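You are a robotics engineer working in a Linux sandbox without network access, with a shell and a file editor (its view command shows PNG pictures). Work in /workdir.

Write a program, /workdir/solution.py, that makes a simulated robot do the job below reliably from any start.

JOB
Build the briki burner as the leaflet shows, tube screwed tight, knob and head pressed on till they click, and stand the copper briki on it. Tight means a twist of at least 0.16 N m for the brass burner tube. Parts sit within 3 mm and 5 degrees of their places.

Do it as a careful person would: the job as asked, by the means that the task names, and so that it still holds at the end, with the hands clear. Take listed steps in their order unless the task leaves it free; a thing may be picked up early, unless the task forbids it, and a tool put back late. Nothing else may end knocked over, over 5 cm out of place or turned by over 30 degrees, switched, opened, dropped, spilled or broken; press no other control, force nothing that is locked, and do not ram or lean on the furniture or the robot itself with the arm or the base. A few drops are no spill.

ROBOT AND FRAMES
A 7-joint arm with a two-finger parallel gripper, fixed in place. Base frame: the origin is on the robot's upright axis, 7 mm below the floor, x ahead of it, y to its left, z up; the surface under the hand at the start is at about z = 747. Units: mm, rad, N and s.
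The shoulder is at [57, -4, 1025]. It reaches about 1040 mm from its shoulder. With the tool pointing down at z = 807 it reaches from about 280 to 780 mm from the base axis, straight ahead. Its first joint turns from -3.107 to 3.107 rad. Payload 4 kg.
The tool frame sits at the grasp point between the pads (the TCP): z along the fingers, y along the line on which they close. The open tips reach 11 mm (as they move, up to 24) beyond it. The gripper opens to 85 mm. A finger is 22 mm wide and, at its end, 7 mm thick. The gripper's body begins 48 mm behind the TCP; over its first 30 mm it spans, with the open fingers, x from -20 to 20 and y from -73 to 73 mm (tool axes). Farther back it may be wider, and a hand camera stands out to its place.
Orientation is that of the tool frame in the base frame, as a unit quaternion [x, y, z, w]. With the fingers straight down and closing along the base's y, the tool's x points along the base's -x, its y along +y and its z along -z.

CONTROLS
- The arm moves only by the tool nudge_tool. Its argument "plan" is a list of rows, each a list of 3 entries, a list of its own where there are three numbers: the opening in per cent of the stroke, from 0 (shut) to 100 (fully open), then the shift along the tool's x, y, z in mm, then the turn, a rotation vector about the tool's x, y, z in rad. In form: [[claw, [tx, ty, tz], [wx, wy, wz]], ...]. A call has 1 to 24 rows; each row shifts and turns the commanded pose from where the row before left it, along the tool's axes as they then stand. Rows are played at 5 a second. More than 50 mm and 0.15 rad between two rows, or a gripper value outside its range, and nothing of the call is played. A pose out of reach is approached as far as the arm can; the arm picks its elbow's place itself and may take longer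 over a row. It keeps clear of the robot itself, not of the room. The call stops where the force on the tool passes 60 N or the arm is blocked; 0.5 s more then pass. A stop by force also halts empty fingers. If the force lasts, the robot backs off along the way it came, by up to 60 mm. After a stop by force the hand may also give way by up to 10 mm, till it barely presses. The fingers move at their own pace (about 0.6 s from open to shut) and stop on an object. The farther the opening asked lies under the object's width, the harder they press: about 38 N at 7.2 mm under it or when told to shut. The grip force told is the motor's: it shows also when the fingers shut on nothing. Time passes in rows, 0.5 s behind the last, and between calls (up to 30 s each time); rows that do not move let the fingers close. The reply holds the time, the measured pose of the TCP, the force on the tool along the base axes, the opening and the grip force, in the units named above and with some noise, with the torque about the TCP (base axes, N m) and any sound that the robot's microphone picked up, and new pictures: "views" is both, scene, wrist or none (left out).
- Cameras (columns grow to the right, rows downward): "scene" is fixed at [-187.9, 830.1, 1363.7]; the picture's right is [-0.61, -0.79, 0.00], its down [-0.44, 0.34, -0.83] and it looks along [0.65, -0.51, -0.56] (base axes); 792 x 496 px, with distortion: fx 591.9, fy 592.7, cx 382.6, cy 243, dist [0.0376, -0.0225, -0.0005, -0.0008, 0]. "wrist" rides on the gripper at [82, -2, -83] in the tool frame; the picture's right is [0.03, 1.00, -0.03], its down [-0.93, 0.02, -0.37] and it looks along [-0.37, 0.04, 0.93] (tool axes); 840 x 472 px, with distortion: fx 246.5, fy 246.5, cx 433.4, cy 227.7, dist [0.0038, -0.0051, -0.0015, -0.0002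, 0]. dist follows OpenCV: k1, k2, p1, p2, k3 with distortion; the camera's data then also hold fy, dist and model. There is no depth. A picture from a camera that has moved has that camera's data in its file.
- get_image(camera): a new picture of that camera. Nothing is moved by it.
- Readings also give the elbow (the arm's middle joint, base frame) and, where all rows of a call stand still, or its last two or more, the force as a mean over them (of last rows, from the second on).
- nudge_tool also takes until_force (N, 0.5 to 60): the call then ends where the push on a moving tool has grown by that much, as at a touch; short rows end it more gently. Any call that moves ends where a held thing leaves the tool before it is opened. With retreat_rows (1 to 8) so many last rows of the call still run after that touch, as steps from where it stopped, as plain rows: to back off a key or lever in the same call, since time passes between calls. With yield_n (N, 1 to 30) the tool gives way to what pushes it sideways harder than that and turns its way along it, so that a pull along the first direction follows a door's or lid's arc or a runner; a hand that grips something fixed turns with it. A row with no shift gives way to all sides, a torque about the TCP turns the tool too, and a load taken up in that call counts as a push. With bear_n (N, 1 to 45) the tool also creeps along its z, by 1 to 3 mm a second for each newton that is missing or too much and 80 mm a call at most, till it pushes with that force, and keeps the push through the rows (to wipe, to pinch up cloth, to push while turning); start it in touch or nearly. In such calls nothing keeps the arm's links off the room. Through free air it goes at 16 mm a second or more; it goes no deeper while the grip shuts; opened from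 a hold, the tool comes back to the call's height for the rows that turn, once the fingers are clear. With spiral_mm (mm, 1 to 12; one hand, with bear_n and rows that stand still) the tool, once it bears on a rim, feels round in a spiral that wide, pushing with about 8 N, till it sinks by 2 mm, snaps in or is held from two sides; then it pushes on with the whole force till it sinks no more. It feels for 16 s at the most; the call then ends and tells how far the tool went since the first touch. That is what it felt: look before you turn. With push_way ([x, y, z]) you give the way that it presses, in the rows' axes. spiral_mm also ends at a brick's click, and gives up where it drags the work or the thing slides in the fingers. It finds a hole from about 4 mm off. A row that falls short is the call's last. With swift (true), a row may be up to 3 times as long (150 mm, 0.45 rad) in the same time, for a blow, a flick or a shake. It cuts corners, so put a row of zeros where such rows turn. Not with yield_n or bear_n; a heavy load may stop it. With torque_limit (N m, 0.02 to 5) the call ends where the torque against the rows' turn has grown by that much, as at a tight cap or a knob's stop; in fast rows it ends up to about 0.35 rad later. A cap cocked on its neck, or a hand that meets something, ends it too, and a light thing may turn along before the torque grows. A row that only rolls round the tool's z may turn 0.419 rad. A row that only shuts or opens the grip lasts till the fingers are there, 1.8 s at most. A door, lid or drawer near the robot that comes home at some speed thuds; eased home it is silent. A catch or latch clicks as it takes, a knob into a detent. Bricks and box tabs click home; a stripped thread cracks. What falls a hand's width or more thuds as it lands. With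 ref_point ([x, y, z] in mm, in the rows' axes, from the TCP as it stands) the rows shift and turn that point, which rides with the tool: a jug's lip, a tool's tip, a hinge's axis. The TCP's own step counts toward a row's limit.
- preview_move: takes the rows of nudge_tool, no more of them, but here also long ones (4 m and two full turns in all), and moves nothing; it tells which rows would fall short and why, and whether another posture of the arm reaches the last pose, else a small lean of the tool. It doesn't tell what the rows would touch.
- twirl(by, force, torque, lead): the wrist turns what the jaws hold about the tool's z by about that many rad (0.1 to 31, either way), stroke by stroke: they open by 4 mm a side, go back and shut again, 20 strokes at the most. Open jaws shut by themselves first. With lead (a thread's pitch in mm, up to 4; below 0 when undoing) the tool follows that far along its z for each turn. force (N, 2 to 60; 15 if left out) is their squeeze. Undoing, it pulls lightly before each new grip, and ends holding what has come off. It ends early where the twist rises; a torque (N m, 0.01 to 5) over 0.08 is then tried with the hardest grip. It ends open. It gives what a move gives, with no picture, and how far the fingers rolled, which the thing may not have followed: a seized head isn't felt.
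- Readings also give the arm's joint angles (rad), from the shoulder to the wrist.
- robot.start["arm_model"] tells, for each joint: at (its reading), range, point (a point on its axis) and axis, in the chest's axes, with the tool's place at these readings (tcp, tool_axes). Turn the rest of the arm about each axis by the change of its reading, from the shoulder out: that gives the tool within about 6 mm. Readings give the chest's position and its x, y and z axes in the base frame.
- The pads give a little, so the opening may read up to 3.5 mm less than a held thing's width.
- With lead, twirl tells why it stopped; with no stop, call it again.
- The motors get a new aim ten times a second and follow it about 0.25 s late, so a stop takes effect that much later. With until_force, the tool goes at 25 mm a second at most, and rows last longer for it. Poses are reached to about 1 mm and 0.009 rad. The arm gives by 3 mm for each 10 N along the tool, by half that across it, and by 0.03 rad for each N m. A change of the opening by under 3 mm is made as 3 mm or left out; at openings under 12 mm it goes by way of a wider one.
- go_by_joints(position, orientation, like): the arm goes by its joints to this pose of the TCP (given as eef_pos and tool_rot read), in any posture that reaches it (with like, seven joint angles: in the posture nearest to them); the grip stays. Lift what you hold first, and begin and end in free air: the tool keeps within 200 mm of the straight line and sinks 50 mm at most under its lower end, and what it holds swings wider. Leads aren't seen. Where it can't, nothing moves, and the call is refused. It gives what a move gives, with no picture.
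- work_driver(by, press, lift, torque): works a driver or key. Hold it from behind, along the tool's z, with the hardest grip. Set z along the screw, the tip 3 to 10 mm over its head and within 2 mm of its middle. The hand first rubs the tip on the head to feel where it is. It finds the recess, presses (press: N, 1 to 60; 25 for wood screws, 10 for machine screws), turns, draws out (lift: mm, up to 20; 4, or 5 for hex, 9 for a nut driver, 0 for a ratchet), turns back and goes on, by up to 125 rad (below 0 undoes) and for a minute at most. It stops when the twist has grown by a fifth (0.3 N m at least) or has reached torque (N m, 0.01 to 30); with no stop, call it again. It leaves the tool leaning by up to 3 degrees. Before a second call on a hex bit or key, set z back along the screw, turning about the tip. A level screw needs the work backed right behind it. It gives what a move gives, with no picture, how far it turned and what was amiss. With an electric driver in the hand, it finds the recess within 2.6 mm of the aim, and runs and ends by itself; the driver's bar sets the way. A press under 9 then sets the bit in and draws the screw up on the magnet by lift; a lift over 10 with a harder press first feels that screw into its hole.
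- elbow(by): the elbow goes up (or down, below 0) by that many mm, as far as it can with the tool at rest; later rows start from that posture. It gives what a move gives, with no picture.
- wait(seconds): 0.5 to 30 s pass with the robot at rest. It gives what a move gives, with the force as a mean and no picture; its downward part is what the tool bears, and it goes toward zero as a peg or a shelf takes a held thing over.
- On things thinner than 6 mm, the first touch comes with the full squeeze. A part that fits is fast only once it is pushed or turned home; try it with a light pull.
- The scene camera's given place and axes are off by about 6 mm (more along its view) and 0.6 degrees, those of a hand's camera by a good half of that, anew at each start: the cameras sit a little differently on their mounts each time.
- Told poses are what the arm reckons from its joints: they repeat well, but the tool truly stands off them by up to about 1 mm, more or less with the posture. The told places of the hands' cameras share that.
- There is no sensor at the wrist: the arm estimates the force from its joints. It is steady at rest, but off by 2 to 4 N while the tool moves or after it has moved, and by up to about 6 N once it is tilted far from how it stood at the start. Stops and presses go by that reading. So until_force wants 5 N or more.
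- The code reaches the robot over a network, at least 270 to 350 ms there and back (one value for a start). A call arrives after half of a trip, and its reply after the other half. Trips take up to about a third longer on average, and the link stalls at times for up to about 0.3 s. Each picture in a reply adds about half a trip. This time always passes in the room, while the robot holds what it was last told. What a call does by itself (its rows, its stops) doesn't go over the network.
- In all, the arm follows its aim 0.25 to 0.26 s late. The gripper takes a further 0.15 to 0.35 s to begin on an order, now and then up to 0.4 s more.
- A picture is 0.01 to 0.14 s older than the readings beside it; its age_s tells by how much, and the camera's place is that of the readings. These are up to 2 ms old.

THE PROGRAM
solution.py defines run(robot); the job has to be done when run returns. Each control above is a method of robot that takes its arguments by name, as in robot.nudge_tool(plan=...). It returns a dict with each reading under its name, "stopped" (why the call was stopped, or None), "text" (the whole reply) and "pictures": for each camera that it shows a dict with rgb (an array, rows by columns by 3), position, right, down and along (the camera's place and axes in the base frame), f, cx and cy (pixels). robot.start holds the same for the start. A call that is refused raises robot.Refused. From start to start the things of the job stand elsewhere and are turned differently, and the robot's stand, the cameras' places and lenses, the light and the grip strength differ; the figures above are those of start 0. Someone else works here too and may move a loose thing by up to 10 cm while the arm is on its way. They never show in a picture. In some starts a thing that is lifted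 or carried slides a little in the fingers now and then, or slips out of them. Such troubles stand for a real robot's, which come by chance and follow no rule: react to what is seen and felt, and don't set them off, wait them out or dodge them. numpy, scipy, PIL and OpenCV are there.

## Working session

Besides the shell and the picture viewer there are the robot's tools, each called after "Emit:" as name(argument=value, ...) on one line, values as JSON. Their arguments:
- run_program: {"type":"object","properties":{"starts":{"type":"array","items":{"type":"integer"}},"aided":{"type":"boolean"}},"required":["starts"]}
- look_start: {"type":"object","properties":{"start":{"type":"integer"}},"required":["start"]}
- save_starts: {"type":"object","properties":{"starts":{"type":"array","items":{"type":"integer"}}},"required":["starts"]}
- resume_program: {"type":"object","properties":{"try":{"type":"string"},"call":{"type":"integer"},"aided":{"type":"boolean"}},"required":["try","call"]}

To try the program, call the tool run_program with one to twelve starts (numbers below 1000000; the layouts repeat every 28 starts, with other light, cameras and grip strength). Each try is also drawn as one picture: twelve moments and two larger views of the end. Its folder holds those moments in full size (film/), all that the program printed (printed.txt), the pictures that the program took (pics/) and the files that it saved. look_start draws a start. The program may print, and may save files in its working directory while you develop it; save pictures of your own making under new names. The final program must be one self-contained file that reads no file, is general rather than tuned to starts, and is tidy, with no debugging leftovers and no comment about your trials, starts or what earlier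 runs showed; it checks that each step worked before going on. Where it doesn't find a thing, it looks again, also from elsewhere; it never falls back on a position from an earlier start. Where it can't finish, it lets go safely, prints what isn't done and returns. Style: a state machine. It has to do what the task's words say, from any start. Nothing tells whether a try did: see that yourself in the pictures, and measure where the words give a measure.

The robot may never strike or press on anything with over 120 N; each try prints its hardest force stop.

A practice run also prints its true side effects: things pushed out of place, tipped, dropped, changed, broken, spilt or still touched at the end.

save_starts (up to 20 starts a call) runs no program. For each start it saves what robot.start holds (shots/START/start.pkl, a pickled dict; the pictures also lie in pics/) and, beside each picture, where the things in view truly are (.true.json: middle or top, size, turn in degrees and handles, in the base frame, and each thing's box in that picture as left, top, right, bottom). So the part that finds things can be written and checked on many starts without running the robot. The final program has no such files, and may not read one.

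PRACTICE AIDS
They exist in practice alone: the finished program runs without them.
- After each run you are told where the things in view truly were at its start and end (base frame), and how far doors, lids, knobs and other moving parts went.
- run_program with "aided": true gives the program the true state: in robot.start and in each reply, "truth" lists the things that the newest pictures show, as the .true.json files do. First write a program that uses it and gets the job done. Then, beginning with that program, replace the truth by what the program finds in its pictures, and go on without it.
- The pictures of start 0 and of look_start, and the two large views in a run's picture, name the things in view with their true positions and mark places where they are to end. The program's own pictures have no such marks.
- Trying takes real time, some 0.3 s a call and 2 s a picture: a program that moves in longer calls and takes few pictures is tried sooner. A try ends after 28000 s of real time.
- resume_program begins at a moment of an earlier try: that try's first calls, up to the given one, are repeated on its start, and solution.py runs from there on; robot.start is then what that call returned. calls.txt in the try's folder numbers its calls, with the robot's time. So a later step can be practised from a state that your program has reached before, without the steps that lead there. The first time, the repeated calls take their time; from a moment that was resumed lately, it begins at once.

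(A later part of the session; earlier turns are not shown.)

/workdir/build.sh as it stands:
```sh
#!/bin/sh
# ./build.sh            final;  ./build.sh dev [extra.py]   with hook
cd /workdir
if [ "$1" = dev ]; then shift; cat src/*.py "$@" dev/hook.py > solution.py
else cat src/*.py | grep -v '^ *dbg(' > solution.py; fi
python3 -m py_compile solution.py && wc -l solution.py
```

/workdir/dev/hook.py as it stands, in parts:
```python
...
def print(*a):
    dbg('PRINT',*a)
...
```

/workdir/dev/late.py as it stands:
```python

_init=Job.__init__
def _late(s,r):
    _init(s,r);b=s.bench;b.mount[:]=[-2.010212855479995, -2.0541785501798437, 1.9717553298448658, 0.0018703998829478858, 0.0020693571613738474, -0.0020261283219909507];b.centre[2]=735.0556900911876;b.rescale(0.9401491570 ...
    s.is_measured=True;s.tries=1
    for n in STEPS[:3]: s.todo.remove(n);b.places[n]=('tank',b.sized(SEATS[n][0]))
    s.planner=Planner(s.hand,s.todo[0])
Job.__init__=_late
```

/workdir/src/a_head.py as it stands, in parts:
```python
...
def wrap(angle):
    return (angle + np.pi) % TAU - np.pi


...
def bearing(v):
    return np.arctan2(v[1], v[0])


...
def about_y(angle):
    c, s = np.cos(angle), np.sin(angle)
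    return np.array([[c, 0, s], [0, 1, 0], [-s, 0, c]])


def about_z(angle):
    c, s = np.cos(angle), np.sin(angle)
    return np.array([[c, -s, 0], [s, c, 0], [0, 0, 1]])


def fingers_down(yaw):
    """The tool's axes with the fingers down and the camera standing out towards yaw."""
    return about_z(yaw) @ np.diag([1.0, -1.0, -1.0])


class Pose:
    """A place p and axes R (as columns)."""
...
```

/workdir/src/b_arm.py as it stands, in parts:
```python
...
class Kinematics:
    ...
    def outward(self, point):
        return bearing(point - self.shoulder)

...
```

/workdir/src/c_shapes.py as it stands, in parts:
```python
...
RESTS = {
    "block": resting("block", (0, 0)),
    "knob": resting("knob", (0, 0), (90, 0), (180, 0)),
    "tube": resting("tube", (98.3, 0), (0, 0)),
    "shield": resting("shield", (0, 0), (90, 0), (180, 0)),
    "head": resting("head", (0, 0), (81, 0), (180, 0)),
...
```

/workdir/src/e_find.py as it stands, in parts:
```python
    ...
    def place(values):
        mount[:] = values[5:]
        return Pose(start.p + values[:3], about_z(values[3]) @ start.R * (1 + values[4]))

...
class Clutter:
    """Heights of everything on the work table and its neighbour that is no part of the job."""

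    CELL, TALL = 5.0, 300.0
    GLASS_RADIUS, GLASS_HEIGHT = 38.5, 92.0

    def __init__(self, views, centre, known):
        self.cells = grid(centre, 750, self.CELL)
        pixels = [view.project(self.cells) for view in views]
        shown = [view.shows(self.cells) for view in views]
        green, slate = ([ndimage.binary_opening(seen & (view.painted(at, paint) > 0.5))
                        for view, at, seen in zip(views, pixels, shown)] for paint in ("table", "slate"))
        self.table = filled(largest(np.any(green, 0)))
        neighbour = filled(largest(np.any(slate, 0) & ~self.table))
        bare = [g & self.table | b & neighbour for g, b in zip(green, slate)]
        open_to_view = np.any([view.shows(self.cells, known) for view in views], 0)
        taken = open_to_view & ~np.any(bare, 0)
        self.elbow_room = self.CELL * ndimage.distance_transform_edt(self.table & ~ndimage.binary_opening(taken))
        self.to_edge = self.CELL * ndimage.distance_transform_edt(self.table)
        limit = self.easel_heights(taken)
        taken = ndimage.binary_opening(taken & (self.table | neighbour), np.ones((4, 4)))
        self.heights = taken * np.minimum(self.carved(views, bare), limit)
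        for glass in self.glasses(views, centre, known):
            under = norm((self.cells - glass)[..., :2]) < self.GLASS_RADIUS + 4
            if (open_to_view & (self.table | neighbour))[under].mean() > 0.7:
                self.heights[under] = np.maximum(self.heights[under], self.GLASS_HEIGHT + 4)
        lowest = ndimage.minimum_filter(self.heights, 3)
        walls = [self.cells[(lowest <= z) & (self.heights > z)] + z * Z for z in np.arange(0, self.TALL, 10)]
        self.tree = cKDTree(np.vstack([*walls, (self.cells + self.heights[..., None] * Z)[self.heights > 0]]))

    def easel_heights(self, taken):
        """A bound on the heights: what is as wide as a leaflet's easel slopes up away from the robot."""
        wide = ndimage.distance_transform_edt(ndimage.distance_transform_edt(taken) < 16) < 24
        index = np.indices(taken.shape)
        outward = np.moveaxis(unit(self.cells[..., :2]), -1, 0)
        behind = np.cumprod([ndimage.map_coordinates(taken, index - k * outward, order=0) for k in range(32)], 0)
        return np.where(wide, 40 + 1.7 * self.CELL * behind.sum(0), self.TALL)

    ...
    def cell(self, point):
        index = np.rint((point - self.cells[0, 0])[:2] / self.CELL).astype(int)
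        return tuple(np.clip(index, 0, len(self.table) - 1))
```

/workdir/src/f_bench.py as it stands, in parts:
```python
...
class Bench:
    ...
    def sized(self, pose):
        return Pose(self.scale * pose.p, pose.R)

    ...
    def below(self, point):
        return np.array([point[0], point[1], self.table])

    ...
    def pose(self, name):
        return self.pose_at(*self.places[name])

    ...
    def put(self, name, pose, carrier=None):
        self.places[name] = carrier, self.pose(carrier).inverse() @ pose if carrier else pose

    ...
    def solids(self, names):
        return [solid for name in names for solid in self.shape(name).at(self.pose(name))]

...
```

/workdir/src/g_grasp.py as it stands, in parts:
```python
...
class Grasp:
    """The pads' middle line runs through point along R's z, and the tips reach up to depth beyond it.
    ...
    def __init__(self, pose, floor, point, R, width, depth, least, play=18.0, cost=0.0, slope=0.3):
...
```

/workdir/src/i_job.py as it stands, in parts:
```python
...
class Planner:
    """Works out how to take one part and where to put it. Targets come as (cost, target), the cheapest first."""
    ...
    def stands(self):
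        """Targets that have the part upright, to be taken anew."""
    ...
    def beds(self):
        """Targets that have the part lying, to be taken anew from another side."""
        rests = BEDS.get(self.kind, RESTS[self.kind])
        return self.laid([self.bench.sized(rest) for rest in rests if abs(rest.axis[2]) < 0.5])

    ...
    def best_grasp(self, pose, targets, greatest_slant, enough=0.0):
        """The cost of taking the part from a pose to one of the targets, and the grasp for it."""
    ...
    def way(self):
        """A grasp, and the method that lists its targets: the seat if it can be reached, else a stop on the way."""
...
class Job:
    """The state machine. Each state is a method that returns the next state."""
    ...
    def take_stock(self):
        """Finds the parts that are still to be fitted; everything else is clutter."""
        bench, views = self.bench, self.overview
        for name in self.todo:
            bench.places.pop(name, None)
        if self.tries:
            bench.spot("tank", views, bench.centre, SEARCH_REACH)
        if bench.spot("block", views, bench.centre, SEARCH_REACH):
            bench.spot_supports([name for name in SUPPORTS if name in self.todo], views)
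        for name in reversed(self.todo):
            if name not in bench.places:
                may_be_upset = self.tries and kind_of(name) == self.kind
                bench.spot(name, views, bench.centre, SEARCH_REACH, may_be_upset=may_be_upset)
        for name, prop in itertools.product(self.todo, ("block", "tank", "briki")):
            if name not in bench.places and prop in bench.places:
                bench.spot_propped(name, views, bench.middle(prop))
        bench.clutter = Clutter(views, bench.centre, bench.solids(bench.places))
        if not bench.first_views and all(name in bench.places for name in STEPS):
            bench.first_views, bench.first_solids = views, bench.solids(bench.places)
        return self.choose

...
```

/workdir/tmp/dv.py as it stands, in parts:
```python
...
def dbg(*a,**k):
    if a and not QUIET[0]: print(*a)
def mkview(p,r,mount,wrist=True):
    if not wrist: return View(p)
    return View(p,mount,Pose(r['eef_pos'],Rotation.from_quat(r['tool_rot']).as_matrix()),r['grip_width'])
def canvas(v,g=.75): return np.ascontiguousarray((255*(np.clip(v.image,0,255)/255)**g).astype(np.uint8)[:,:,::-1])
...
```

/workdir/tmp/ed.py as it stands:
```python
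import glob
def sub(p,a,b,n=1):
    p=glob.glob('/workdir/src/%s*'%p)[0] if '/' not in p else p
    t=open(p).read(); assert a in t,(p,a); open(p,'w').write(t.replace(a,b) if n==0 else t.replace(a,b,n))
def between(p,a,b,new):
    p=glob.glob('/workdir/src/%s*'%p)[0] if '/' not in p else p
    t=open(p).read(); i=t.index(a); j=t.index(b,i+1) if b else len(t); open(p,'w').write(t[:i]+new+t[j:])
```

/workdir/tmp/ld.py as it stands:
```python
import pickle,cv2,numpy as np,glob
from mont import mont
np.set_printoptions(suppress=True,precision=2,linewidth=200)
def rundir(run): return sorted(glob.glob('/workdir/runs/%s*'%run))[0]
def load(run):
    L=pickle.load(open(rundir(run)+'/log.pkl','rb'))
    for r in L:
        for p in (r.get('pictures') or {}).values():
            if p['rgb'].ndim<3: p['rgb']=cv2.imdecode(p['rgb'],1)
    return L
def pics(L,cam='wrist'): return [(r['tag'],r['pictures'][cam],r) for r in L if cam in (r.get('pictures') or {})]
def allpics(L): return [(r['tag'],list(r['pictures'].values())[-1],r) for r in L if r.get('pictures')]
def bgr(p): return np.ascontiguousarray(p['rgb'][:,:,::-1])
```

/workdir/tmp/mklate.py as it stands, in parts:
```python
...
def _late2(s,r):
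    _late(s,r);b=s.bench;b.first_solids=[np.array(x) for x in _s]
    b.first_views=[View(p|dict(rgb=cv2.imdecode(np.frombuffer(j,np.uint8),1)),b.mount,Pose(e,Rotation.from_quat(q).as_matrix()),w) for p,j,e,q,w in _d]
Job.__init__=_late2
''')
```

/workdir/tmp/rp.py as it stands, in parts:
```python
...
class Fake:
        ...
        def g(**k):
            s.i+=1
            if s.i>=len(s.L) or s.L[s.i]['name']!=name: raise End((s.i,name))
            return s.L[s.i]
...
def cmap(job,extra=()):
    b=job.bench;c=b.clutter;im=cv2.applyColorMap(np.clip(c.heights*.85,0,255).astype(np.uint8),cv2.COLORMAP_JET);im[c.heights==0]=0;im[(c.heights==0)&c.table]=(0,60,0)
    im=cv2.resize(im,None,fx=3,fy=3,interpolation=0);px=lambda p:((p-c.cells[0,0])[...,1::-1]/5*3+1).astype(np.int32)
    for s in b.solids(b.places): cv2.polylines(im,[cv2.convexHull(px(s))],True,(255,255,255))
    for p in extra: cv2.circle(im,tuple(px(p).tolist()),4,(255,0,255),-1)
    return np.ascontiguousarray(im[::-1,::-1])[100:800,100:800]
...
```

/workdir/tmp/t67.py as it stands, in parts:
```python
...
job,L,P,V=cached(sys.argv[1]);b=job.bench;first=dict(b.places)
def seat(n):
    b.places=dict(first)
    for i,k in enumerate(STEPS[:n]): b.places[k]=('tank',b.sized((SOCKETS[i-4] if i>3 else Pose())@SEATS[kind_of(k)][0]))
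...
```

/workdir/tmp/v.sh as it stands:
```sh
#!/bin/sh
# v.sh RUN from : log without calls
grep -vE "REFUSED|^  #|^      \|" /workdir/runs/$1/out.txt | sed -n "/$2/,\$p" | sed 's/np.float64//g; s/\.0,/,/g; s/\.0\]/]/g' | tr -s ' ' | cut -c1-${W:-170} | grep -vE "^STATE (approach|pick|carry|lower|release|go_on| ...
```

Emit:
resume_program(try="045_start141", call=244, aided=true)

```text
start 141: the program crashed; ended at 650 s after 13 calls; force stops 0; side effects: none; picture: runs/047_start141/film.png
truly, at the start (base frame, mm): blue burner tank middle [495.0, 357.0, 768.0], turned -21.0 degrees; steel wind shield middle [461.0, 621.0, 742.0], turned -132.0 degrees; black pot support middle [640.0, 158.0, 784.0], turned -9.0 degrees; black pot support middle [645.0, 194.0, 784.0], turned -9.0 degrees; black pot support middle [651.0, 231.0, 784.0], turned -9.0 degrees; copper briki middle [847.0, 307.0, 783.0], turned -98.0 degrees; black valve knob middle [495.0, 522.0, 744.0], turned -3.0 degrees; brass burner tube middle [610.0, 431.0, 746.0], turned -96.0 degrees; brass burner head middle [536.0, 200.0, 744.0], turned -139.0 degrees; small parts block middle [660.0, 192.0, 747.0], turned -9.0 degrees
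truly, at the end (base frame, mm): blue burner tank middle [495.0, 357.0, 768.0], turned -21.0 degrees; steel wind shield middle [495.0, 357.0, 837.0], turned 161.0 degrees; black pot support middle [509.0, 393.0, 819.0], turned 68.0 degrees; black pot support middle [459.0, 351.0, 819.0], turned -171.0 degrees; black pot support middle [519.0, 327.0, 819.0], turned -51.0 degrees; copper briki middle [844.0, 323.0, 783.0], turned -74.0 degrees; black valve knob middle [479.0, 315.0, 789.0], turned -8.0 degrees; brass burner tube middle [495.0, 357.0, 817.0], turned -107.0 degrees; brass burner head middle [495.0, 357.0, 842.0], turned -164.0 degrees; pepper mill middle [365.0, 496.0, 825.0], turned 101.0 degrees; brass thumb nut middle [154.0, 618.0, 744.0], turned -81.0 degrees; blue trough lid middle [347.0, 646.0, 750.0], turned 48.0 degrees
Traceback (most recent call last):
  File "solution.py", line 2182, in run
    try: _run(_Spy(robot))
         ~~~~^^^^^^^^^^^^^
  File "solution.py", line 2101, in run
    Job(robot).run()
    ~~~~~~~~~~~~~~^^
  File "solution.py", line 1790, in run
    state = state()
  File "solution.py", line 1877, in approach
    self.arm.grip(self.grasp.opening)
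                  ^^^^^^^^^^^^^^^^^^
AttributeError: 'NoneType' object has no attribute 'opening'
```

```bash
cd /workdir && grep -v REFUSED runs/047_start141/out.txt | sed -n '/spot briki/,$p' | cut -c1-150 | head -130
```

```text
spot briki [([832.0, 360.0, 735.0], 0, 0.61), ([832.0, 360.0, 735.0], 0, 0.4), ([802.0, 356.0, 771.0], 97, 0.26)] ERR [-0.9  0.1  0.5] 0.2 tilt 0
STATE choose briki
LAY inf None
STATE approach briki
Traceback (most recent call last):
  File "solution.py", line 2182, in run
    try: _run(_Spy(robot))
         ~~~~^^^^^^^^^^^^^
  File "solution.py", line 2101, in run
    Job(robot).run()
    ~~~~~~~~~~~~~~^^
  File "solution.py", line 1790, in run
    state = state()
  File "solution.py", line 1877, in approach
    self.arm.grip(self.grasp.opening)
                  ^^^^^^^^^^^^^^^^^^
AttributeError: 'NoneType' object has no attribute 'opening'
```

```bash
cd /workdir && cat > dev/lay.py <<'E'

_laid=[]
_way=Planner.way
_go=grasps_of
def _belly(kind,pose,s,table):
    f=[Grasp(pose,table+3,s*20*Z,fingers_down(y)@about_y(a),77.5*s,12,5) for y in np.radians(np.arange(0,360,7.5)) for a in np.radians([45,52.5,60,67.5,-45,-52.5,-60,-67.5])]
    return sorted((g for g in f if g.is_sound),key=lambda g:g.cost)
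def _way1(s):
    global grasps_of
    if _laid: return _way(s)
    s.found=s.bench.pose(s.part)
    s.awkwardness=lambda t:3*abs(wrap(bearing(t.place[1].axis)-s.kinematics.outward(t.place[1].p)))
    grasps_of=_belly;c,g=s.best_grasp(s.found,s.beds(),np.pi,8);grasps_of=_go;dbg('LAY',c,g and g.slant)
    if g: _laid.append(1);return g,s.beds
    del s.awkwardness
    return s.best_grasp(s.found,s.stands(),1.2)[1],s.stands
Planner.way=_way1
_rel=Job.release
def release(s):
    s.planner.__dict__.pop('awkwardness',None);return _rel(s)
Job.release=release
E
cd tmp; python3 - <<'E'
import sys;sys.argv=['','045_start141']
import dv
exec(open('../dev/lay.py').read(),dv.__dict__)
from t67 import *
seat(7);b.put('briki',Pose(b.below([832,360]),about_z(np.radians(-74))))
pl=Planner(job.hand,'briki');g,t=pl.way();print(t.__name__,g.slant)
E
cd ..; ./build.sh dev dev/late.py dev/lay.py
```

```text
LAY 6.162690901415092 0.916297857297023
beds 0.916297857297023
2193 solution.py
```

Emit:
resume_program(try="045_start141", call=244, aided=true)

```text
start 141: the program ran to its end; ended at 872 s after 103 calls; force stops 0; side effects: none; picture: runs/048_start141/film.png
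truly, at the start (base frame, mm): blue burner tank middle [495.0, 357.0, 768.0], turned -21.0 degrees; steel wind shield middle [461.0, 621.0, 742.0], turned -132.0 degrees; black pot support middle [640.0, 158.0, 784.0], turned -9.0 degrees; black pot support middle [645.0, 194.0, 784.0], turned -9.0 degrees; black pot support middle [651.0, 231.0, 784.0], turned -9.0 degrees; copper briki middle [847.0, 307.0, 783.0], turned -98.0 degrees; black valve knob middle [495.0, 522.0, 744.0], turned -3.0 degrees; brass burner tube middle [610.0, 431.0, 746.0], turned -96.0 degrees; brass burner head middle [536.0, 200.0, 744.0], turned -139.0 degrees; small parts block middle [660.0, 192.0, 747.0], turned -9.0 degrees
truly, at the end (base frame, mm): blue burner tank middle [495.0, 357.0, 768.0], turned -21.0 degrees; steel wind shield middle [495.0, 357.0, 837.0], turned 161.0 degrees; black pot support middle [509.0, 392.0, 819.0], turned 68.0 degrees; black pot support middle [459.0, 351.0, 819.0], turned -171.0 degrees; copper briki middle [519.0, 329.0, 909.0], turned -49.0 degrees; black valve knob middle [479.0, 315.0, 789.0], turned -8.0 degrees; brass burner tube middle [495.0, 357.0, 817.0], turned -107.0 degrees; brass burner head middle [495.0, 357.0, 842.0], turned -164.0 degrees; pepper mill middle [365.0, 496.0, 825.0], turned 101.0 degrees
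```

```bash
cd /workdir && grep -v REFUSED runs/048_start141/out.txt | sed -n '/spot briki/,$p' | cut -c1-140 | head -130
```

```text
spot briki [([832.0, 360.0, 735.0], 0, 0.61), ([832.0, 360.0, 735.0], 0, 0.41), ([802.0, 357.0, 771.0], 97, 0.26)] ERR [-1.1  0.2  0.5] 0.4 
STATE choose briki
LAY 6.127126579086844 0.916297857297023
STATE approach briki
  #9 grip<approach  t685 [250.0, 427.8, 1073.3] F [-0.9, 1.0, 0.7] w 85.2 q3 -0.06
  #10 swing<travel<approach  t690 [827.0, 361.5, 866.1] F [-0.3, -0.1, 1.0] w 85.2 q3 0.06
sight briki [ 0.82  0.56  0.   -0.03] q 0.84 in 0.92 shown 1.00 ERR [-0.3  0.7  0.5] 0.3 tilt 0
  #11 go<move<approach  t692 [827.5, 363.6, 802.0] F [0.5, -0.9, -0.5] w 85.2 q3 0.09
sight briki [-0.04 -0.29  0.   -0.01] q 0.58 in 0.92 shown 1.00 ERR [-0.3  0.4  0.5] 0.2 tilt 0
STATE pick briki
  #12 go<move<pick  t694 [827.7, 362.3, 792.2] F [-2.5, -0.3, -1.1] w 85.2 q3 0.10
  #13 go<feel<pick {'until_force': 10} t697 [828.1, 362.2, 755.8] F [-0.2, -0.6, -1.5] w 85.2 q3 0.07
  #14 grip<pick  t699 [828.1, 362.8, 757.3] F [-1.4, -0.9, 0.9] w 66.8 q3 0.07
  #15 go<move<rise  t701 [827.8, 361.9, 800.9] F [-1.1, -0.2, -4.3] w 66.8 q3 0.06
STATE carry briki
  #16 swing<travel<carry  t706 [753.0, 352.6, 843.6] F [-1.1, 0.4, -4.5] w 66.8 q3 0.03
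  #17 swing<travel<carry  t710 [686.9, 335.9, 883.2] F [-0.5, -0.8, -5.3] w 66.8 q3 -0.01
STATE lower briki
  #18 go<feel<lower {'until_force': 9} t715 [687.4, 335.4, 792.6] F [-0.1, -1.1, -3.1] w 66.8 q3 0.02
  #19 go<feel<lower {'until_force': 7.0} t716 [686.8, 335.2, 785.7] F [-1.3, -0.3, -2.7] w 66.8 q3 0.02
  #20 go<feel<lower {'until_force': 7.0} t719 [686.8, 335.2, 771.9] F [0.4, -0.3, 1.6] w 66.8 q3 0.03
      | stopped in row 8: the force on the tool changed by as much as was asked; the commanded pose now lies on the row's line, as far along
height -0.9 entry 0.0
   TRUE briki [-0.75  0.38  0.04] tilt 97 vs 97 w 66.8
STATE release briki
  #21 grip<release<release  t720 [686.8, 335.2, 771.9] F [0.4, -0.4, 0.9] w 74.8 q3 0.03
  #22 go<move<release  t722 [673.0, 346.0, 786.1] F [1.2, -0.8, -1.3] w 74.8 q3 0.02
  #23 go<move<rise  t723 [672.9, 345.2, 835.3] F [-1.5, -1.1, -2.2] w 74.8 q3 0.01
STATE find briki
  #24 swing<travel<look_at  t727 [644.6, 324.1, 923.7] F [0.8, 0.2, 1.6] w 74.8 q3 -0.01
spot briki [([698.0, 315.0, 771.0], 97, 0.56), ([697.0, 315.0, 771.0], 97, 0.56), ([697.0, 315.0, 771.0], 97, 0.49)] ERR [ 18.8 -42.8  62.3]
  #25 swing<travel<look_at  t735 [662.9, 337.1, 950.9] F [-0.6, -1.4, 0.6] w 74.8 q3 -0.07
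spot briki [([697.0, 315.0, 771.0], 97, 0.57), ([697.0, 315.0, 771.0], 97, 0.57), ([698.0, 316.0, 771.0], 97, 0.34)] ERR [ 18.7 -42.9  62.3]
STATE choose briki
grasp seats inf None
grasp stands 1.42 0.92
STATE approach briki
  #26 grip<approach  t744 [663.0, 337.1, 950.9] F [-0.7, -1.4, 0.7] w 85.2 q3 -0.07
  #27 swing<travel<approach  t748 [687.9, 333.6, 881.4] F [-0.1, 1.3, -1.2] w 85.2 q3 0.03
sight briki [1.43 0.32 0.   0.01] q 0.54 in 0.94 shown 0.86 ERR [ 20.1 -42.6  62.3] 0.0 tilt 97
  #28 go<move<approach  t750 [689.1, 334.0, 817.0] F [0.9, 1.0, -1.7] w 85.2 q3 0.04
sight briki [ 0.57 -0.07  0.    0.  ] q 0.34 in 0.97 shown 0.98 ERR [ 20.7 -42.7  62.3] 0.0 tilt 97
STATE pick briki
  #29 go<move<pick  t752 [689.4, 334.3, 806.4] F [-0.7, -0.9, -1.2] w 85.2 q3 0.04
  #30 go<feel<pick {'until_force': 10} t755 [689.6, 334.3, 771.6] F [-0.6, -0.2, -0.5] w 85.2 q3 0.04
  #31 grip<pick  t757 [689.5, 334.5, 772.3] F [0.0, 0.1, -0.4] w 68.4 q3 0.04
  #32 go<move<rise  t759 [689.6, 333.8, 817.1] F [-0.2, -0.1, -2.4] w 68.4 q3 0.04
STATE carry briki
  #33 go<move<travel  t761 [689.4, 334.0, 955.9] F [0.6, -1.4, -5.0] w 68.4 q3 0.05
  #34 swing<travel<carry  t765 [606.7, 414.9, 856.0] F [0.3, -1.1, -1.9] w 68.4 q3 0.01
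  #35 swing<travel<carry  t768 [605.0, 474.4, 918.3] F [-1.1, -1.4, -1.7] w 68.4 q3 -0.03
  #36 swing<travel<carry  t771 [687.0, 346.0, 957.1] F [-2.4, 0.5, -2.7] w 68.4 q3 -0.01
  #37 go<move<travel  t773 [687.0, 346.2, 902.0] F [-0.2, -0.2, -3.2] w 68.4 q3 0.02
STATE lower briki
  #38 go<feel<lower {'until_force': 9} t778 [687.5, 347.3, 786.2] F [-2.9, 0.7, -1.2] w 68.4 q3 0.16
  #39 go<feel<lower {'until_force': 9} t780 [687.5, 347.6, 776.1] F [-1.0, 0.6, -3.0] w 68.4 q3 0.17
  #40 go<feel<lower {'until_force': 7.0} t781 [687.7, 345.2, 770.0] F [-1.0, 1.4, -1.9] w 68.4 q3 0.15
  #41 go<feel<lower {'until_force': 7.0} t784 [687.7, 346.2, 755.9] F [-1.0, -0.2, -0.9] w 68.4 q3 0.17
      | stopped in row 8: the force on the tool changed by as much as was asked; the commanded pose now lies on the row's line, as far along
height 0.0 entry 0.0
   TRUE briki [0.5  0.12 1.63] tilt 0 vs 1 w 68.4
STATE release briki
  #42 grip<release<release  t785 [687.8, 346.2, 755.9] F [-1.7, -0.4, -0.6] w 74.8 q3 0.17
  #43 go<move<release  t786 [675.3, 332.5, 769.5] F [0.5, 1.4, 0.1] w 74.8 q3 0.18
  #44 go<move<rise  t788 [675.8, 333.4, 819.1] F [-0.8, 0.9, -0.4] w 74.8 q3 0.14
STATE choose briki
grasp seats 0.42 0.13
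STATE approach briki
  #45 grip<approach  t790 [676.0, 333.3, 819.1] F [-0.8, 0.6, -0.5] w 74.8 q3 0.14
  #46 go<move<travel  t791 [676.5, 333.6, 839.2] F [-0.5, -0.4, -0.8] w 74.8 q3 0.13
  #47 swing<travel<approach  t795 [608.0, 488.1, 907.7] F [-1.4, 1.7, 0.3] w 74.8 q3 0.04
  #48 swing<travel<approach  t799 [689.1, 348.2, 918.4] F [0.0, -0.6, -0.1] w 74.8 q3 0.02
sight briki [ 0.79  1.42  0.   -0.04] q 0.87 in 0.98 shown 1.00 ERR [-0.1  0.3  0.5] -0.5 tilt 0
  #49 go<move<approach  t801 [690.3, 350.0, 853.5] F [-1.2, -1.1, 1.5] w 74.8 q3 0.01
sight briki [ 0.15  0.24  0.   -0.01] q 0.71 in 0.98 shown 1.00 ERR [0.1 0.5 0.5] -0.7 tilt 0
STATE pick briki
  #50 go<move<pick  t803 [690.2, 350.4, 843.7] F [-0.9, -0.9, 0.7] w 74.8 q3 0.01
  #51 go<feel<pick {'until_force': 10} t806 [690.4, 350.0, 808.3] F [-1.1, -1.9, 0.5] w 74.8 q3 0.01
  #52 grip<pick  t808 [689.6, 350.1, 808.8] F [-0.1, -1.5, 1.0] w 53.2 q3 0.01
  #53 go<move<rise  t810 [690.3, 350.2, 854.4] F [-0.2, -0.2, -2.9] w 53.2 q3 0.01
STATE carry briki
  #54 go<move<travel  t812 [690.0, 350.2, 913.0] F [-0.4, -0.8, -2.3] w 53.2 q3 0.01
  #55 swing<travel<carry  t815 [492.6, 356.9, 960.0] F [0.2, 0.0, -1.2] w 53.2 q3 0.01
   TRUE briki [ 0.69 -0.89  0.57] tilt 0 vs 0 w 53.2
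tank [0. 0. 0. 0.] q 0.00 n 0 shown 0.00 ERR [-0.6 -0.1  0. ] 0.0 tilt 0
drum [-0.2  -0.06  0.    0.  ] q 0.91 n 43 in 0.83
STATE lower briki
  #56 go<feel<lower {'until_force': 9} t817 [493.0, 356.2, 954.4] F [0.8, -0.1, -1.8] w 53.2 q3 0.01
  #57 go<feel<lower {'until_force': 7.0} t818 [492.9, 356.4, 948.6] F [0.3, -0.2, -0.5] w 53.2 q3 0.01
  #58 go<feel<lower {'until_force': 7.0} t821 [492.3, 357.0, 935.3] F [-0.7, -1.0, -0.4] w 53.2 q3 0.01
      | stopped in row 8: the force on the tool changed by as much as was asked; the commanded pose now lies on the row's line, as far along
height 0.3 entry 0.0
   TRUE briki [ 0.08 -0.91 -0.22] tilt 0 vs 0 w 53.2
STATE release briki
  #59 grip<release<release  t822 [493.3, 356.8, 935.3] F [-2.3, -0.6, 0.8] w 61.6 q3 0.01
  #60 go<move<rise  t824 [492.9, 356.7, 985.2] F [-0.2, 0.4, -0.3] w 61.6 q3 0.01
STATE check briki
seated briki [-1.82  1.54  0.    0.02] q 0.62 in 0.97 shown 1.00 1 ERR [-0.1  0.2  0.7] -1.0 tilt 0
  #61 swing<travel<look_at  t827 [457.3, 320.2, 1053.1] F [-0.5, -0.7, 0.9] w 61.6 q3 -0.03
seated briki [-2.04  1.42  0.    0.  ] q 0.73 in 0.98 shown 1.00 2 ERR [-0.3  0.1  0.7] -0.8 tilt 0
  #62 swing<travel<look_at  t832 [497.5, 355.4, 1080.6] F [-0.5, 1.1, 0.5] w 61.6 q3 -0.03
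centre [-0.04  0.07  0.    0.  ] q 0.96 n 150 in 0.91 ERR [-0.6 -0.1  0. ] 0.0 tilt 0
seated briki [-2.11  1.37  0.    0.02] q 0.71 in 0.98 shown 1.00 3 ERR [-0.4  0.1  0.7] -0.7 tilt 0
check [-2.11  1.37  0.  ] False
STATE choose briki
grasp seats 0.30 0.00
STATE approach briki
  #63 grip<approach  t835 [497.5, 355.4, 1080.5] F [-0.3, 1.0, 0.4] w 75.6 q3 -0.03
  #64 swing<travel<approach  t841 [492.2, 358.9, 1044.8] F [-1.4, 0.6, 0.8] w 75.6 q3 0.02
sight briki [-0.49  0.12  0.   -0.01] q 0.67 in 0.98 shown 1.00 ERR [-0.9  0.2  0.7] -0.5 tilt 0
  #65 go<move<approach  t843 [491.7, 358.7, 979.0] F [-1.8, -1.4, 1.9] w 75.6 q3 0.01
sight briki [ 0.88  0.05  0.   -0.03] q 0.57 in 0.98 shown 1.00 ERR [-0.   0.3  0.7] -1.6 tilt 0
STATE pick briki
  #66 go<move<pick  t844 [492.8, 358.2, 969.2] F [-0.7, -0.7, 0.7] w 75.6 q3 0.02
  #67 go<feel<pick {'until_force': 10} t847 [492.9, 358.5, 934.9] F [-0.5, 0.4, 1.3] w 75.6 q3 0.01
  #68 grip<pick  t850 [492.8, 358.5, 935.2] F [-0.6, 0.3, 0.7] w 53.2 q3 0.01
  #69 go<move<rise  t851 [492.3, 358.2, 980.3] F [-1.8, -2.2, -1.4] w 53.2 q3 0.01
STATE carry briki
  #70 go<move<travel  t852 [494.4, 356.6, 959.5] F [-1.4, -1.0, -1.0] w 53.2 q3 0.01
   TRUE briki [ 0.52 -0.6  -0.25] tilt 0 vs 0 w 53.2
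tank [0. 0. 0. 0.] q 0.00 n 0 shown 0.00 ERR [-0.6 -0.1  0. ] 0.0 tilt 0
drum [0.06 0.05 0.   0.  ] q 0.92 n 38 in 0.82
STATE lower briki
  #71 go<feel<lower {'until_force': 9} t854 [494.5, 357.0, 955.3] F [-1.2, -0.9, -1.5] w 53.2 q3 0.01
  #72 go<feel<lower {'until_force': 7.0} t855 [494.3, 357.1, 949.3] F [-1.3, 0.8, 1.2] w 53.2 q3 0.01
  #73 go<feel<lower {'until_force': 7.0} t858 [495.0, 358.2, 935.2] F [0.5, -2.2, -0.9] w 53.2 q3 0.01
      | stopped in row 8: the force on the tool changed by as much as was asked; the commanded pose now lies on the row's line, as far along
height -0.0 entry 0.0
   TRUE briki [ 0.76 -0.9   0.59] tilt 0 vs 0 w 53.2
STATE release briki
```

```bash
cd /workdir; grep -n -B1 "left the tool" runs/045_start133/out.txt runs/045_start143/out.txt | grep '#' | cut -c1-150; t=$(grep -B1 "left the tool" runs/045_start133/out.txt | grep -o ' t[0-9]*' | head -1 | tr -d ' t'); awk -v t=$t '$2>t-2 && $2<t+14' runs/045_start133/calls.txt; awk '$2>407 && $2<420' runs/045_start143/calls.txt; cd tmp; python3 mklate.py 045_start133 3 $t; cd ..; ./build.sh dev dev/late.py
```

```text
runs/045_start143/out.txt-146-  #80 go<move<travel  t230 [381.5, 354.3, 879.2] F [0.5, 1.8, 0.9] w 0.0 q3 0.02
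runs/045_start143/out.txt-206-  #110 swing<travel<carry  t317 [346.4, 403.0, 837.9] F [0.1, 0.4, 0.4] w 0.0 q3 -0.11
runs/045_start143/out.txt-246-  #127 swing<travel<carry  t378 [434.2, 489.2, 812.2] F [-2.3, 2.2, 1.1] w 0.0 q3 0.08
1 1.3 s nudge_tool
2 9.3 s go_by_joints
3 9.6 s get_image
4 12.1 s go_by_joints
5 12.5 s get_image
177 409.3 s nudge_tool
178 410.6 s nudge_tool
179 412.6 s nudge_tool
180 418.7 s go_by_joints
181 419.0 s get_image
2172 solution.py
```

```bash
cd /workdir && grep -B6 -A5 "slipped out" runs/045_start133/out.txt | cut -c1-150;  t=$(grep -B4 "slipped out" runs/045_start133/out.txt | grep -oE ' t[0-9]+' | tail -1 | tr -d ' t'); awk -v t=$t '$2>t-2 && $2<t+14' runs/045_start133/calls.txt; cd tmp; python3 mklate.py 045_start133 3 $t; cd ..; ./build.sh dev dev/late.py
```

```text
  #113 go<move<rise  t430 [427.2, 557.6, 806.4] F [1.0, -0.2, -0.5] w 36.0 q3 -0.03
STATE carry head
  #114 go<move<travel  t432 [427.1, 557.5, 906.6] F [-0.4, 0.9, 0.1] w 33.6 q3 -0.03
  #115 swing<travel<carry  t433 [426.9, 557.6, 905.8] F [-0.4, 1.0, 0.1] w 0.0 q3 -0.03
      | heard: thud
      | stopped: the held thing left the tool; the commanded pose is now the measured one
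PRINT head: it slipped out of the fingers
STATE recover head
  #116 grip<recover  t434 [426.9, 557.7, 905.9] F [-0.4, 0.9, 0.2] w 0.0 q3 -0.03
  #117 go<move<rise  t436 [426.6, 557.2, 955.7] F [0.7, 0.6, -0.7] w 0.0 q3 -0.03
STATE find head
  #118 swing<travel<look_at  t440 [398.4, 513.3, 905.3] F [0.2, -0.1, -0.4] w 0.0 q3 -0.04
146 432.2 s nudge_tool
147 433.1 s go_by_joints
148 434.4 s nudge_tool
149 436.3 s nudge_tool
150 439.9 s go_by_joints
151 440.3 s get_image
152 445.7 s go_by_joints
153 446.0 s get_image
2172 solution.py
```

Emit:
resume_program(try="045_start133", call=151, aided=true)

```text
start 133: the program ran to its end; ended at 586 s after 49 calls; force stops 0; side effects: none; picture: runs/049_start133/film.png
truly, at the start (base frame, mm): blue burner tank middle [542.0, 403.0, 771.0], turned 61.0 degrees; steel wind shield middle [431.0, 263.0, 742.0], turned 116.0 degrees; black pot support middle [445.0, 160.0, 790.0], turned -46.0 degrees; black pot support middle [475.0, 190.0, 790.0], turned -46.0 degrees; black pot support middle [506.0, 219.0, 790.0], turned -46.0 degrees; copper briki middle [665.0, 254.0, 788.0], turned 113.0 degrees; black valve knob middle [349.0, 368.0, 743.0], turned -22.0 degrees; brass burner tube middle [330.0, 542.0, 746.0], turned -39.0 degrees; brass burner head middle [427.0, 558.0, 743.0], turned 134.0 degrees; small parts block middle [487.0, 177.0, 747.0], turned -46.0 degrees; tumbler middle [200.0, 501.0, 779.0], turned 0.0 degrees; blue trough lid middle [347.0, 657.0, 748.0], turned 17.0 degrees; briki burner leaflet middle [739.0, 586.0, 865.0], turned -48.0 degrees
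truly, at the end (base frame, mm): blue burner tank middle [542.0, 403.0, 771.0], turned 61.0 degrees; steel wind shield middle [543.0, 403.0, 851.0], turned 56.0 degrees; black pot support middle [445.0, 160.0, 790.0], turned -46.0 degrees; black pot support middle [475.0, 190.0, 790.0], turned -46.0 degrees; black pot support middle [506.0, 219.0, 790.0], turned -46.0 degrees; copper briki middle [665.0, 254.0, 788.0], turned 113.0 degrees; black valve knob middle [587.0, 378.0, 795.0], turned -37.0 degrees; brass burner tube middle [542.0, 403.0, 828.0], turned -146.0 degrees; brass burner head middle [412.0, 729.0, 743.0], turned -147.0 degrees; blue trough lid middle [347.0, 658.0, 748.0], turned 17.0 degrees; tumbler middle [200.0, 501.0, 779.0], turned 0.0 degrees; batter sieve middle [240.0, 717.0, 743.0], turned 45.0 degrees; batter trough middle [191.0, 776.0, 755.0], turned 41.0 degrees; brass thumb nut middle [45.0, 674.0, 743.0], turned -73.0 degrees; nozzle bar middle [133.0, 853.0, 750.0], turned 46.0 degrees; briki burner leaflet middle [739.0, 586.0, 865.0], turned -48.0 degrees
```

```bash
cd /workdir && tmp/v.sh 049_start133 "spot head" | head -60
```

```text
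spot head [([412, 729, 753], 180, 0.67), ([414, 737, 750], 81, 0.35), ([410, 738, 750], 81, 0.35)] ERR [-0.4 0. -0.1] 0.0 tilt 180
grasp seats inf None
grasp stands inf None
grasp beds inf None
grasp clearings inf None
PRINT head: there is no way to take it
STATE find head
spot head [([412, 729, 753], 180, 0.81), ([399, 732, 750], 81, 0.25)] ERR [-0.1 -0. -0.1] 0.0 tilt 180
spot head [([412, 729, 753], 180, 0.83)] ERR [-0.1 -0.2 -0.1] 0.0 tilt 180
grasp seats inf None
grasp stands inf None
grasp beds inf None
grasp clearings inf None
PRINT head: there is no way to take it
STATE find head
spot head [([412, 729, 753], 180, 0.81), ([402, 738, 750], 81, 0.27), ([416, 717, 750], 81, 0.27)] ERR [-0.2 -0. -0.1] 0.0 tilt 180
spot head [([412, 729, 753], 180, 0.83)] ERR [-0.2 -0.2 -0.1] 0.0 tilt 180
grasp seats inf None
grasp stands inf None
grasp beds inf None
grasp clearings inf None
PRINT head: there is no way to take it
STATE find head
spot head [([412, 729, 753], 180, 0.81), ([403, 737, 750], 81, 0.26), ([401, 734, 750], 81, 0.25)] ERR [ 0.2 -0.1 -0.1] 0.0 tilt 180
spot head [([412, 729, 753], 180, 0.83)] ERR [-0. -0.2 -0.1] 0.0 tilt 180
grasp seats inf None
grasp stands inf None
grasp beds inf None
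grasp clearings inf None
PRINT head: there is no way to take it
STATE find head
spot head [([412, 729, 753], 180, 0.81)] ERR [-0.2 -0.3 -0.1] 0.0 tilt 180
spot head [([412, 729, 753], 180, 0.83)] ERR [-0.3 -0.4 -0.1] 0.0 tilt 180
grasp seats inf None
grasp stands inf None
grasp beds inf None
grasp clearings inf None
PRINT head: there is no way to take it
STATE find head
spot head [([412, 729, 753], 180, 0.81), ([418, 740, 750], 81, 0.26), ([410, 717, 750], 81, 0.26)] ERR [-0.1 -0.1 -0.1] 0.0 tilt 180
spot head [([412, 729, 753], 180, 0.83)] ERR [-0.1 -0.2 -0.1] 0.0 tilt 180
grasp seats inf None
grasp stands inf None
grasp beds inf None
grasp clearings inf None
PRINT head: there is no way to take it
STATE find head
spot head [([412, 729, 753], 180, 0.81), ([400, 724, 750], 81, 0.29), ([420, 719, 750], 81, 0.26)] ERR [ 0. -0.2 -0.1] 0.0 tilt 180
spot head [([412, 729, 753], 180, 0.83)] ERR [-0.1 -0.3 -0.1] 0.0 tilt 180
grasp seats inf None
grasp stands inf None
grasp beds inf None
grasp clearings inf None
PRINT head: there is no way to take it
STATE find head
spot head [([412, 729, 753], 180, 0.81)] ERR [ 0.1 -0.1 -0.1] 0.0 tilt 180
spot head [([412, 729, 753], 180, 0.83)] ERR [-0.1 -0.2 -0.1] 0.0 tilt 180
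grasp seats inf None
grasp stands inf None
grasp beds inf None
```

```bash
cd /workdir/tmp && cat > t68.py <<'E'
import sys;sys.argv=['','045_start133']
from t67 import *
L2=load('049_start133');P2=pics(L2);V2=lambda k:mkview(P2[k][1],P2[k][2],b.mount)
ks=[k for k in range(len(P2)) if 'survey' in P2[k][0]][:6];print(ks)
seat(3);pose=Pose(b.below([412,729]),about_z(.5))@b.sized(RESTS['head'][2]);b.put('head',pose)
a=cmap(job,[pose.p])
b.clutter=Clutter([V2(k) for k in ks],b.centre,b.solids(b.places))
c=b.clutter;i,j=c.cell(pose.p);print(c.heights[i-9:i+10,j-9:j+10].astype(int))
cv2.imwrite('a.png',np.vstack([np.hstack([a,cmap(job,[pose.p])]),cv2.resize(np.hstack([canvas(V2(ks[4])),canvas(V2(ks[-1]+1))]),(1400,394))]))
E
python3 t68.py
```

```text
[1, 2, 3, 4, 5, 6]
[[30 30  0  0  0  0  0  0  0  0  0  0  0  0  0  0  0  0  0]
 [30 30  0  0  0  0  0  0  0  0  0  0  0  0  0  0  0  0  0]
 [30 30 30  0  0  0  0  0  0  0  0  0  0  0  0  0  0  0  0]
 [30 30 30  0  0  0  0  0  0  0  0  0  0  0  0  0  0  0  0]
 [30 30 30  0  0  0  0  0  0  0  0  0  0  0  0  0  0  0  0]
 [30 30 30 30  0  0  0  0  0  0  0  0  0  0  0  0  0  0  0]
 [30 30 30 30  0  0  0  0  0  0  0  0  0  0  0  0  0  0  0]
 [30 30 30 30 30  0  0  0  0  0  0  0  0  0  0  0  0  0  0]
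 [40 30 30 30 60  0  0  0  0  0  0  0  0  0  0  0  0  0  0]
 [40 50 50 70 60  0  0  0  0  0  0  0  0  0  0  0  0  0  0]
 [70 60 60 50 60  0  0  0  0  0  0  0  0  0  0  0  0  0  0]
 [60 60 50 50 40  0  0  0  0  0  0  0  0  0  0  0  0  0  0]
 [60 50 50 40 40  0  0  0  0  0  0  0  0  0  0  0  0  0  0]
 [50 50 40 40 30  0  0  0  0  0  0  0  0  0  0  0  0  0  0]
 [30 30 30 30 30  0  0  0  0  0  0  0  0  0  0  0  0  0  0]
 [30 30  0  0  0  0  0  0  0  0  0  0  0  0  0  0  0  0  0]
 [ 0  0  0  0  0  0  0  0  0  0  0  0  0  0  0  0  0  0  0]
 [ 0  0  0  0  0  0  0  0  0  0  0  0  0  0  0  0  0  0  0]
 [ 0  0  0  0  0  0  0  0  0  0  0  0  0  0  0  0  0  0  0]]
```

View /workdir/tmp/a.png

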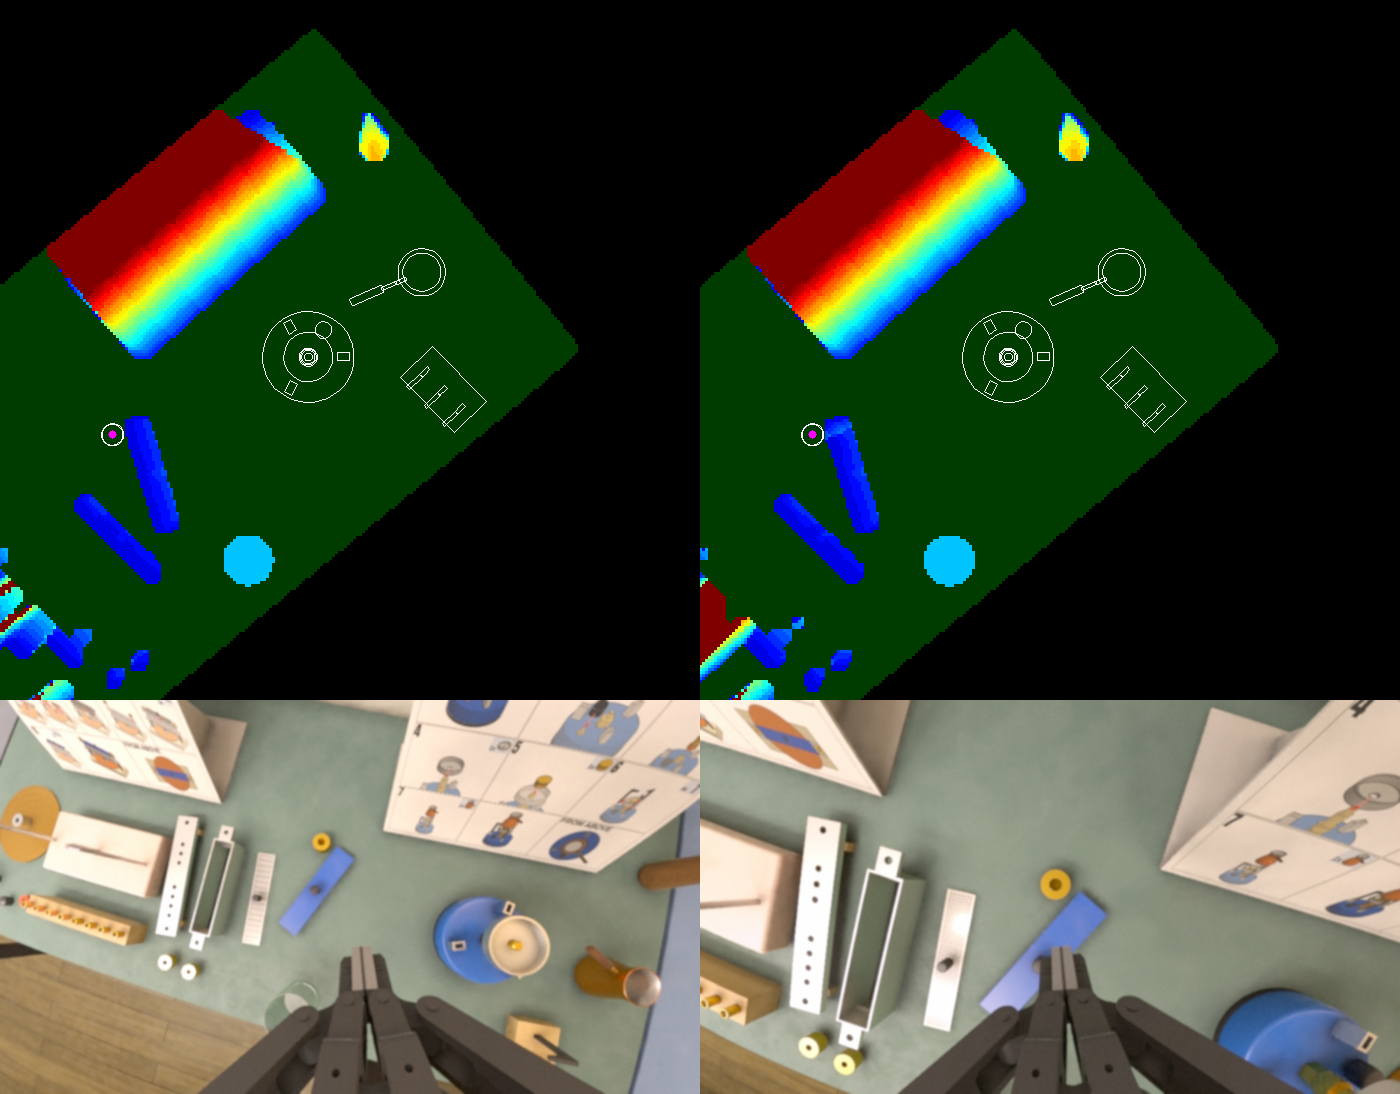

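```bash
cd /workdir/tmp && python3 - <<'E'
from ed import *
sub('e_','''    """Heights of everything on the work table and its neighbour that is no part of the job."""
''','''    """Heights of everything on the work table and its neighbour that is no part of the job.

    earlier: the heights as last found; what has stayed in its place has not grown.
    """
''')
sub('e_','def __init__(self, views, centre, known):','def __init__(self, views, centre, known, earlier=0):')
sub('e_','limit = self.easel_heights(taken)','limit = np.where(earlier > 0, earlier, self.easel_heights(taken))')
sub('i_','''        bench.clutter = Clutter(views, bench.centre, bench.solids(bench.places))
''','''        earlier = bench.clutter.heights if bench.first_views else 0
        bench.clutter = Clutter(views, bench.centre, bench.solids(bench.places), earlier)
''')
sub('./mklate.py',"for p,j,e,q,w in _d]\n","for p,j,e,q,w in _d]\n    b.clutter=Clutter(b.first_views,b.centre,b.first_solids)\n")
E
python3 mklate.py 045_start133 3 433; cd ..; ./build.sh dev dev/late.py
```

```text
2177 solution.py
```

Emit:
resume_program(try="045_start133", call=151, aided=true)

```text
start 133: the program ran to its end; ended at 883 s after 193 calls; force stops 0; side effects: none; picture: runs/050_start133/film.png
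truly, at the start (base frame, mm): blue burner tank middle [542.0, 403.0, 771.0], turned 61.0 degrees; steel wind shield middle [431.0, 263.0, 742.0], turned 116.0 degrees; black pot support middle [445.0, 160.0, 790.0], turned -46.0 degrees; black pot support middle [475.0, 190.0, 790.0], turned -46.0 degrees; black pot support middle [506.0, 219.0, 790.0], turned -46.0 degrees; copper briki middle [665.0, 254.0, 788.0], turned 113.0 degrees; black valve knob middle [349.0, 368.0, 743.0], turned -22.0 degrees; brass burner tube middle [330.0, 542.0, 746.0], turned -39.0 degrees; brass burner head middle [427.0, 558.0, 743.0], turned 134.0 degrees; small parts block middle [487.0, 177.0, 747.0], turned -46.0 degrees; tumbler middle [200.0, 501.0, 779.0], turned 0.0 degrees; blue trough lid middle [347.0, 657.0, 748.0], turned 17.0 degrees; briki burner leaflet middle [739.0, 586.0, 865.0], turned -48.0 degrees
truly, at the end (base frame, mm): blue burner tank middle [542.0, 404.0, 771.0], turned 61.0 degrees; steel wind shield middle [542.0, 404.0, 851.0], turned 56.0 degrees; black pot support middle [542.0, 360.0, 830.0], turned -89.0 degrees; black pot support middle [578.0, 425.0, 829.0], turned 31.0 degrees; black pot support middle [504.0, 424.0, 829.0], turned 151.0 degrees; copper briki middle [578.0, 425.0, 933.0], turned 30.0 degrees; black valve knob middle [586.0, 379.0, 795.0], turned -37.0 degrees; brass burner tube middle [542.0, 404.0, 828.0], turned -147.0 degrees; brass burner head middle [542.0, 404.0, 856.0], turned -23.0 degrees; briki burner leaflet middle [739.0, 586.0, 865.0], turned -48.0 degrees; small parts block middle [487.0, 177.0, 747.0], turned -46.0 degrees
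```

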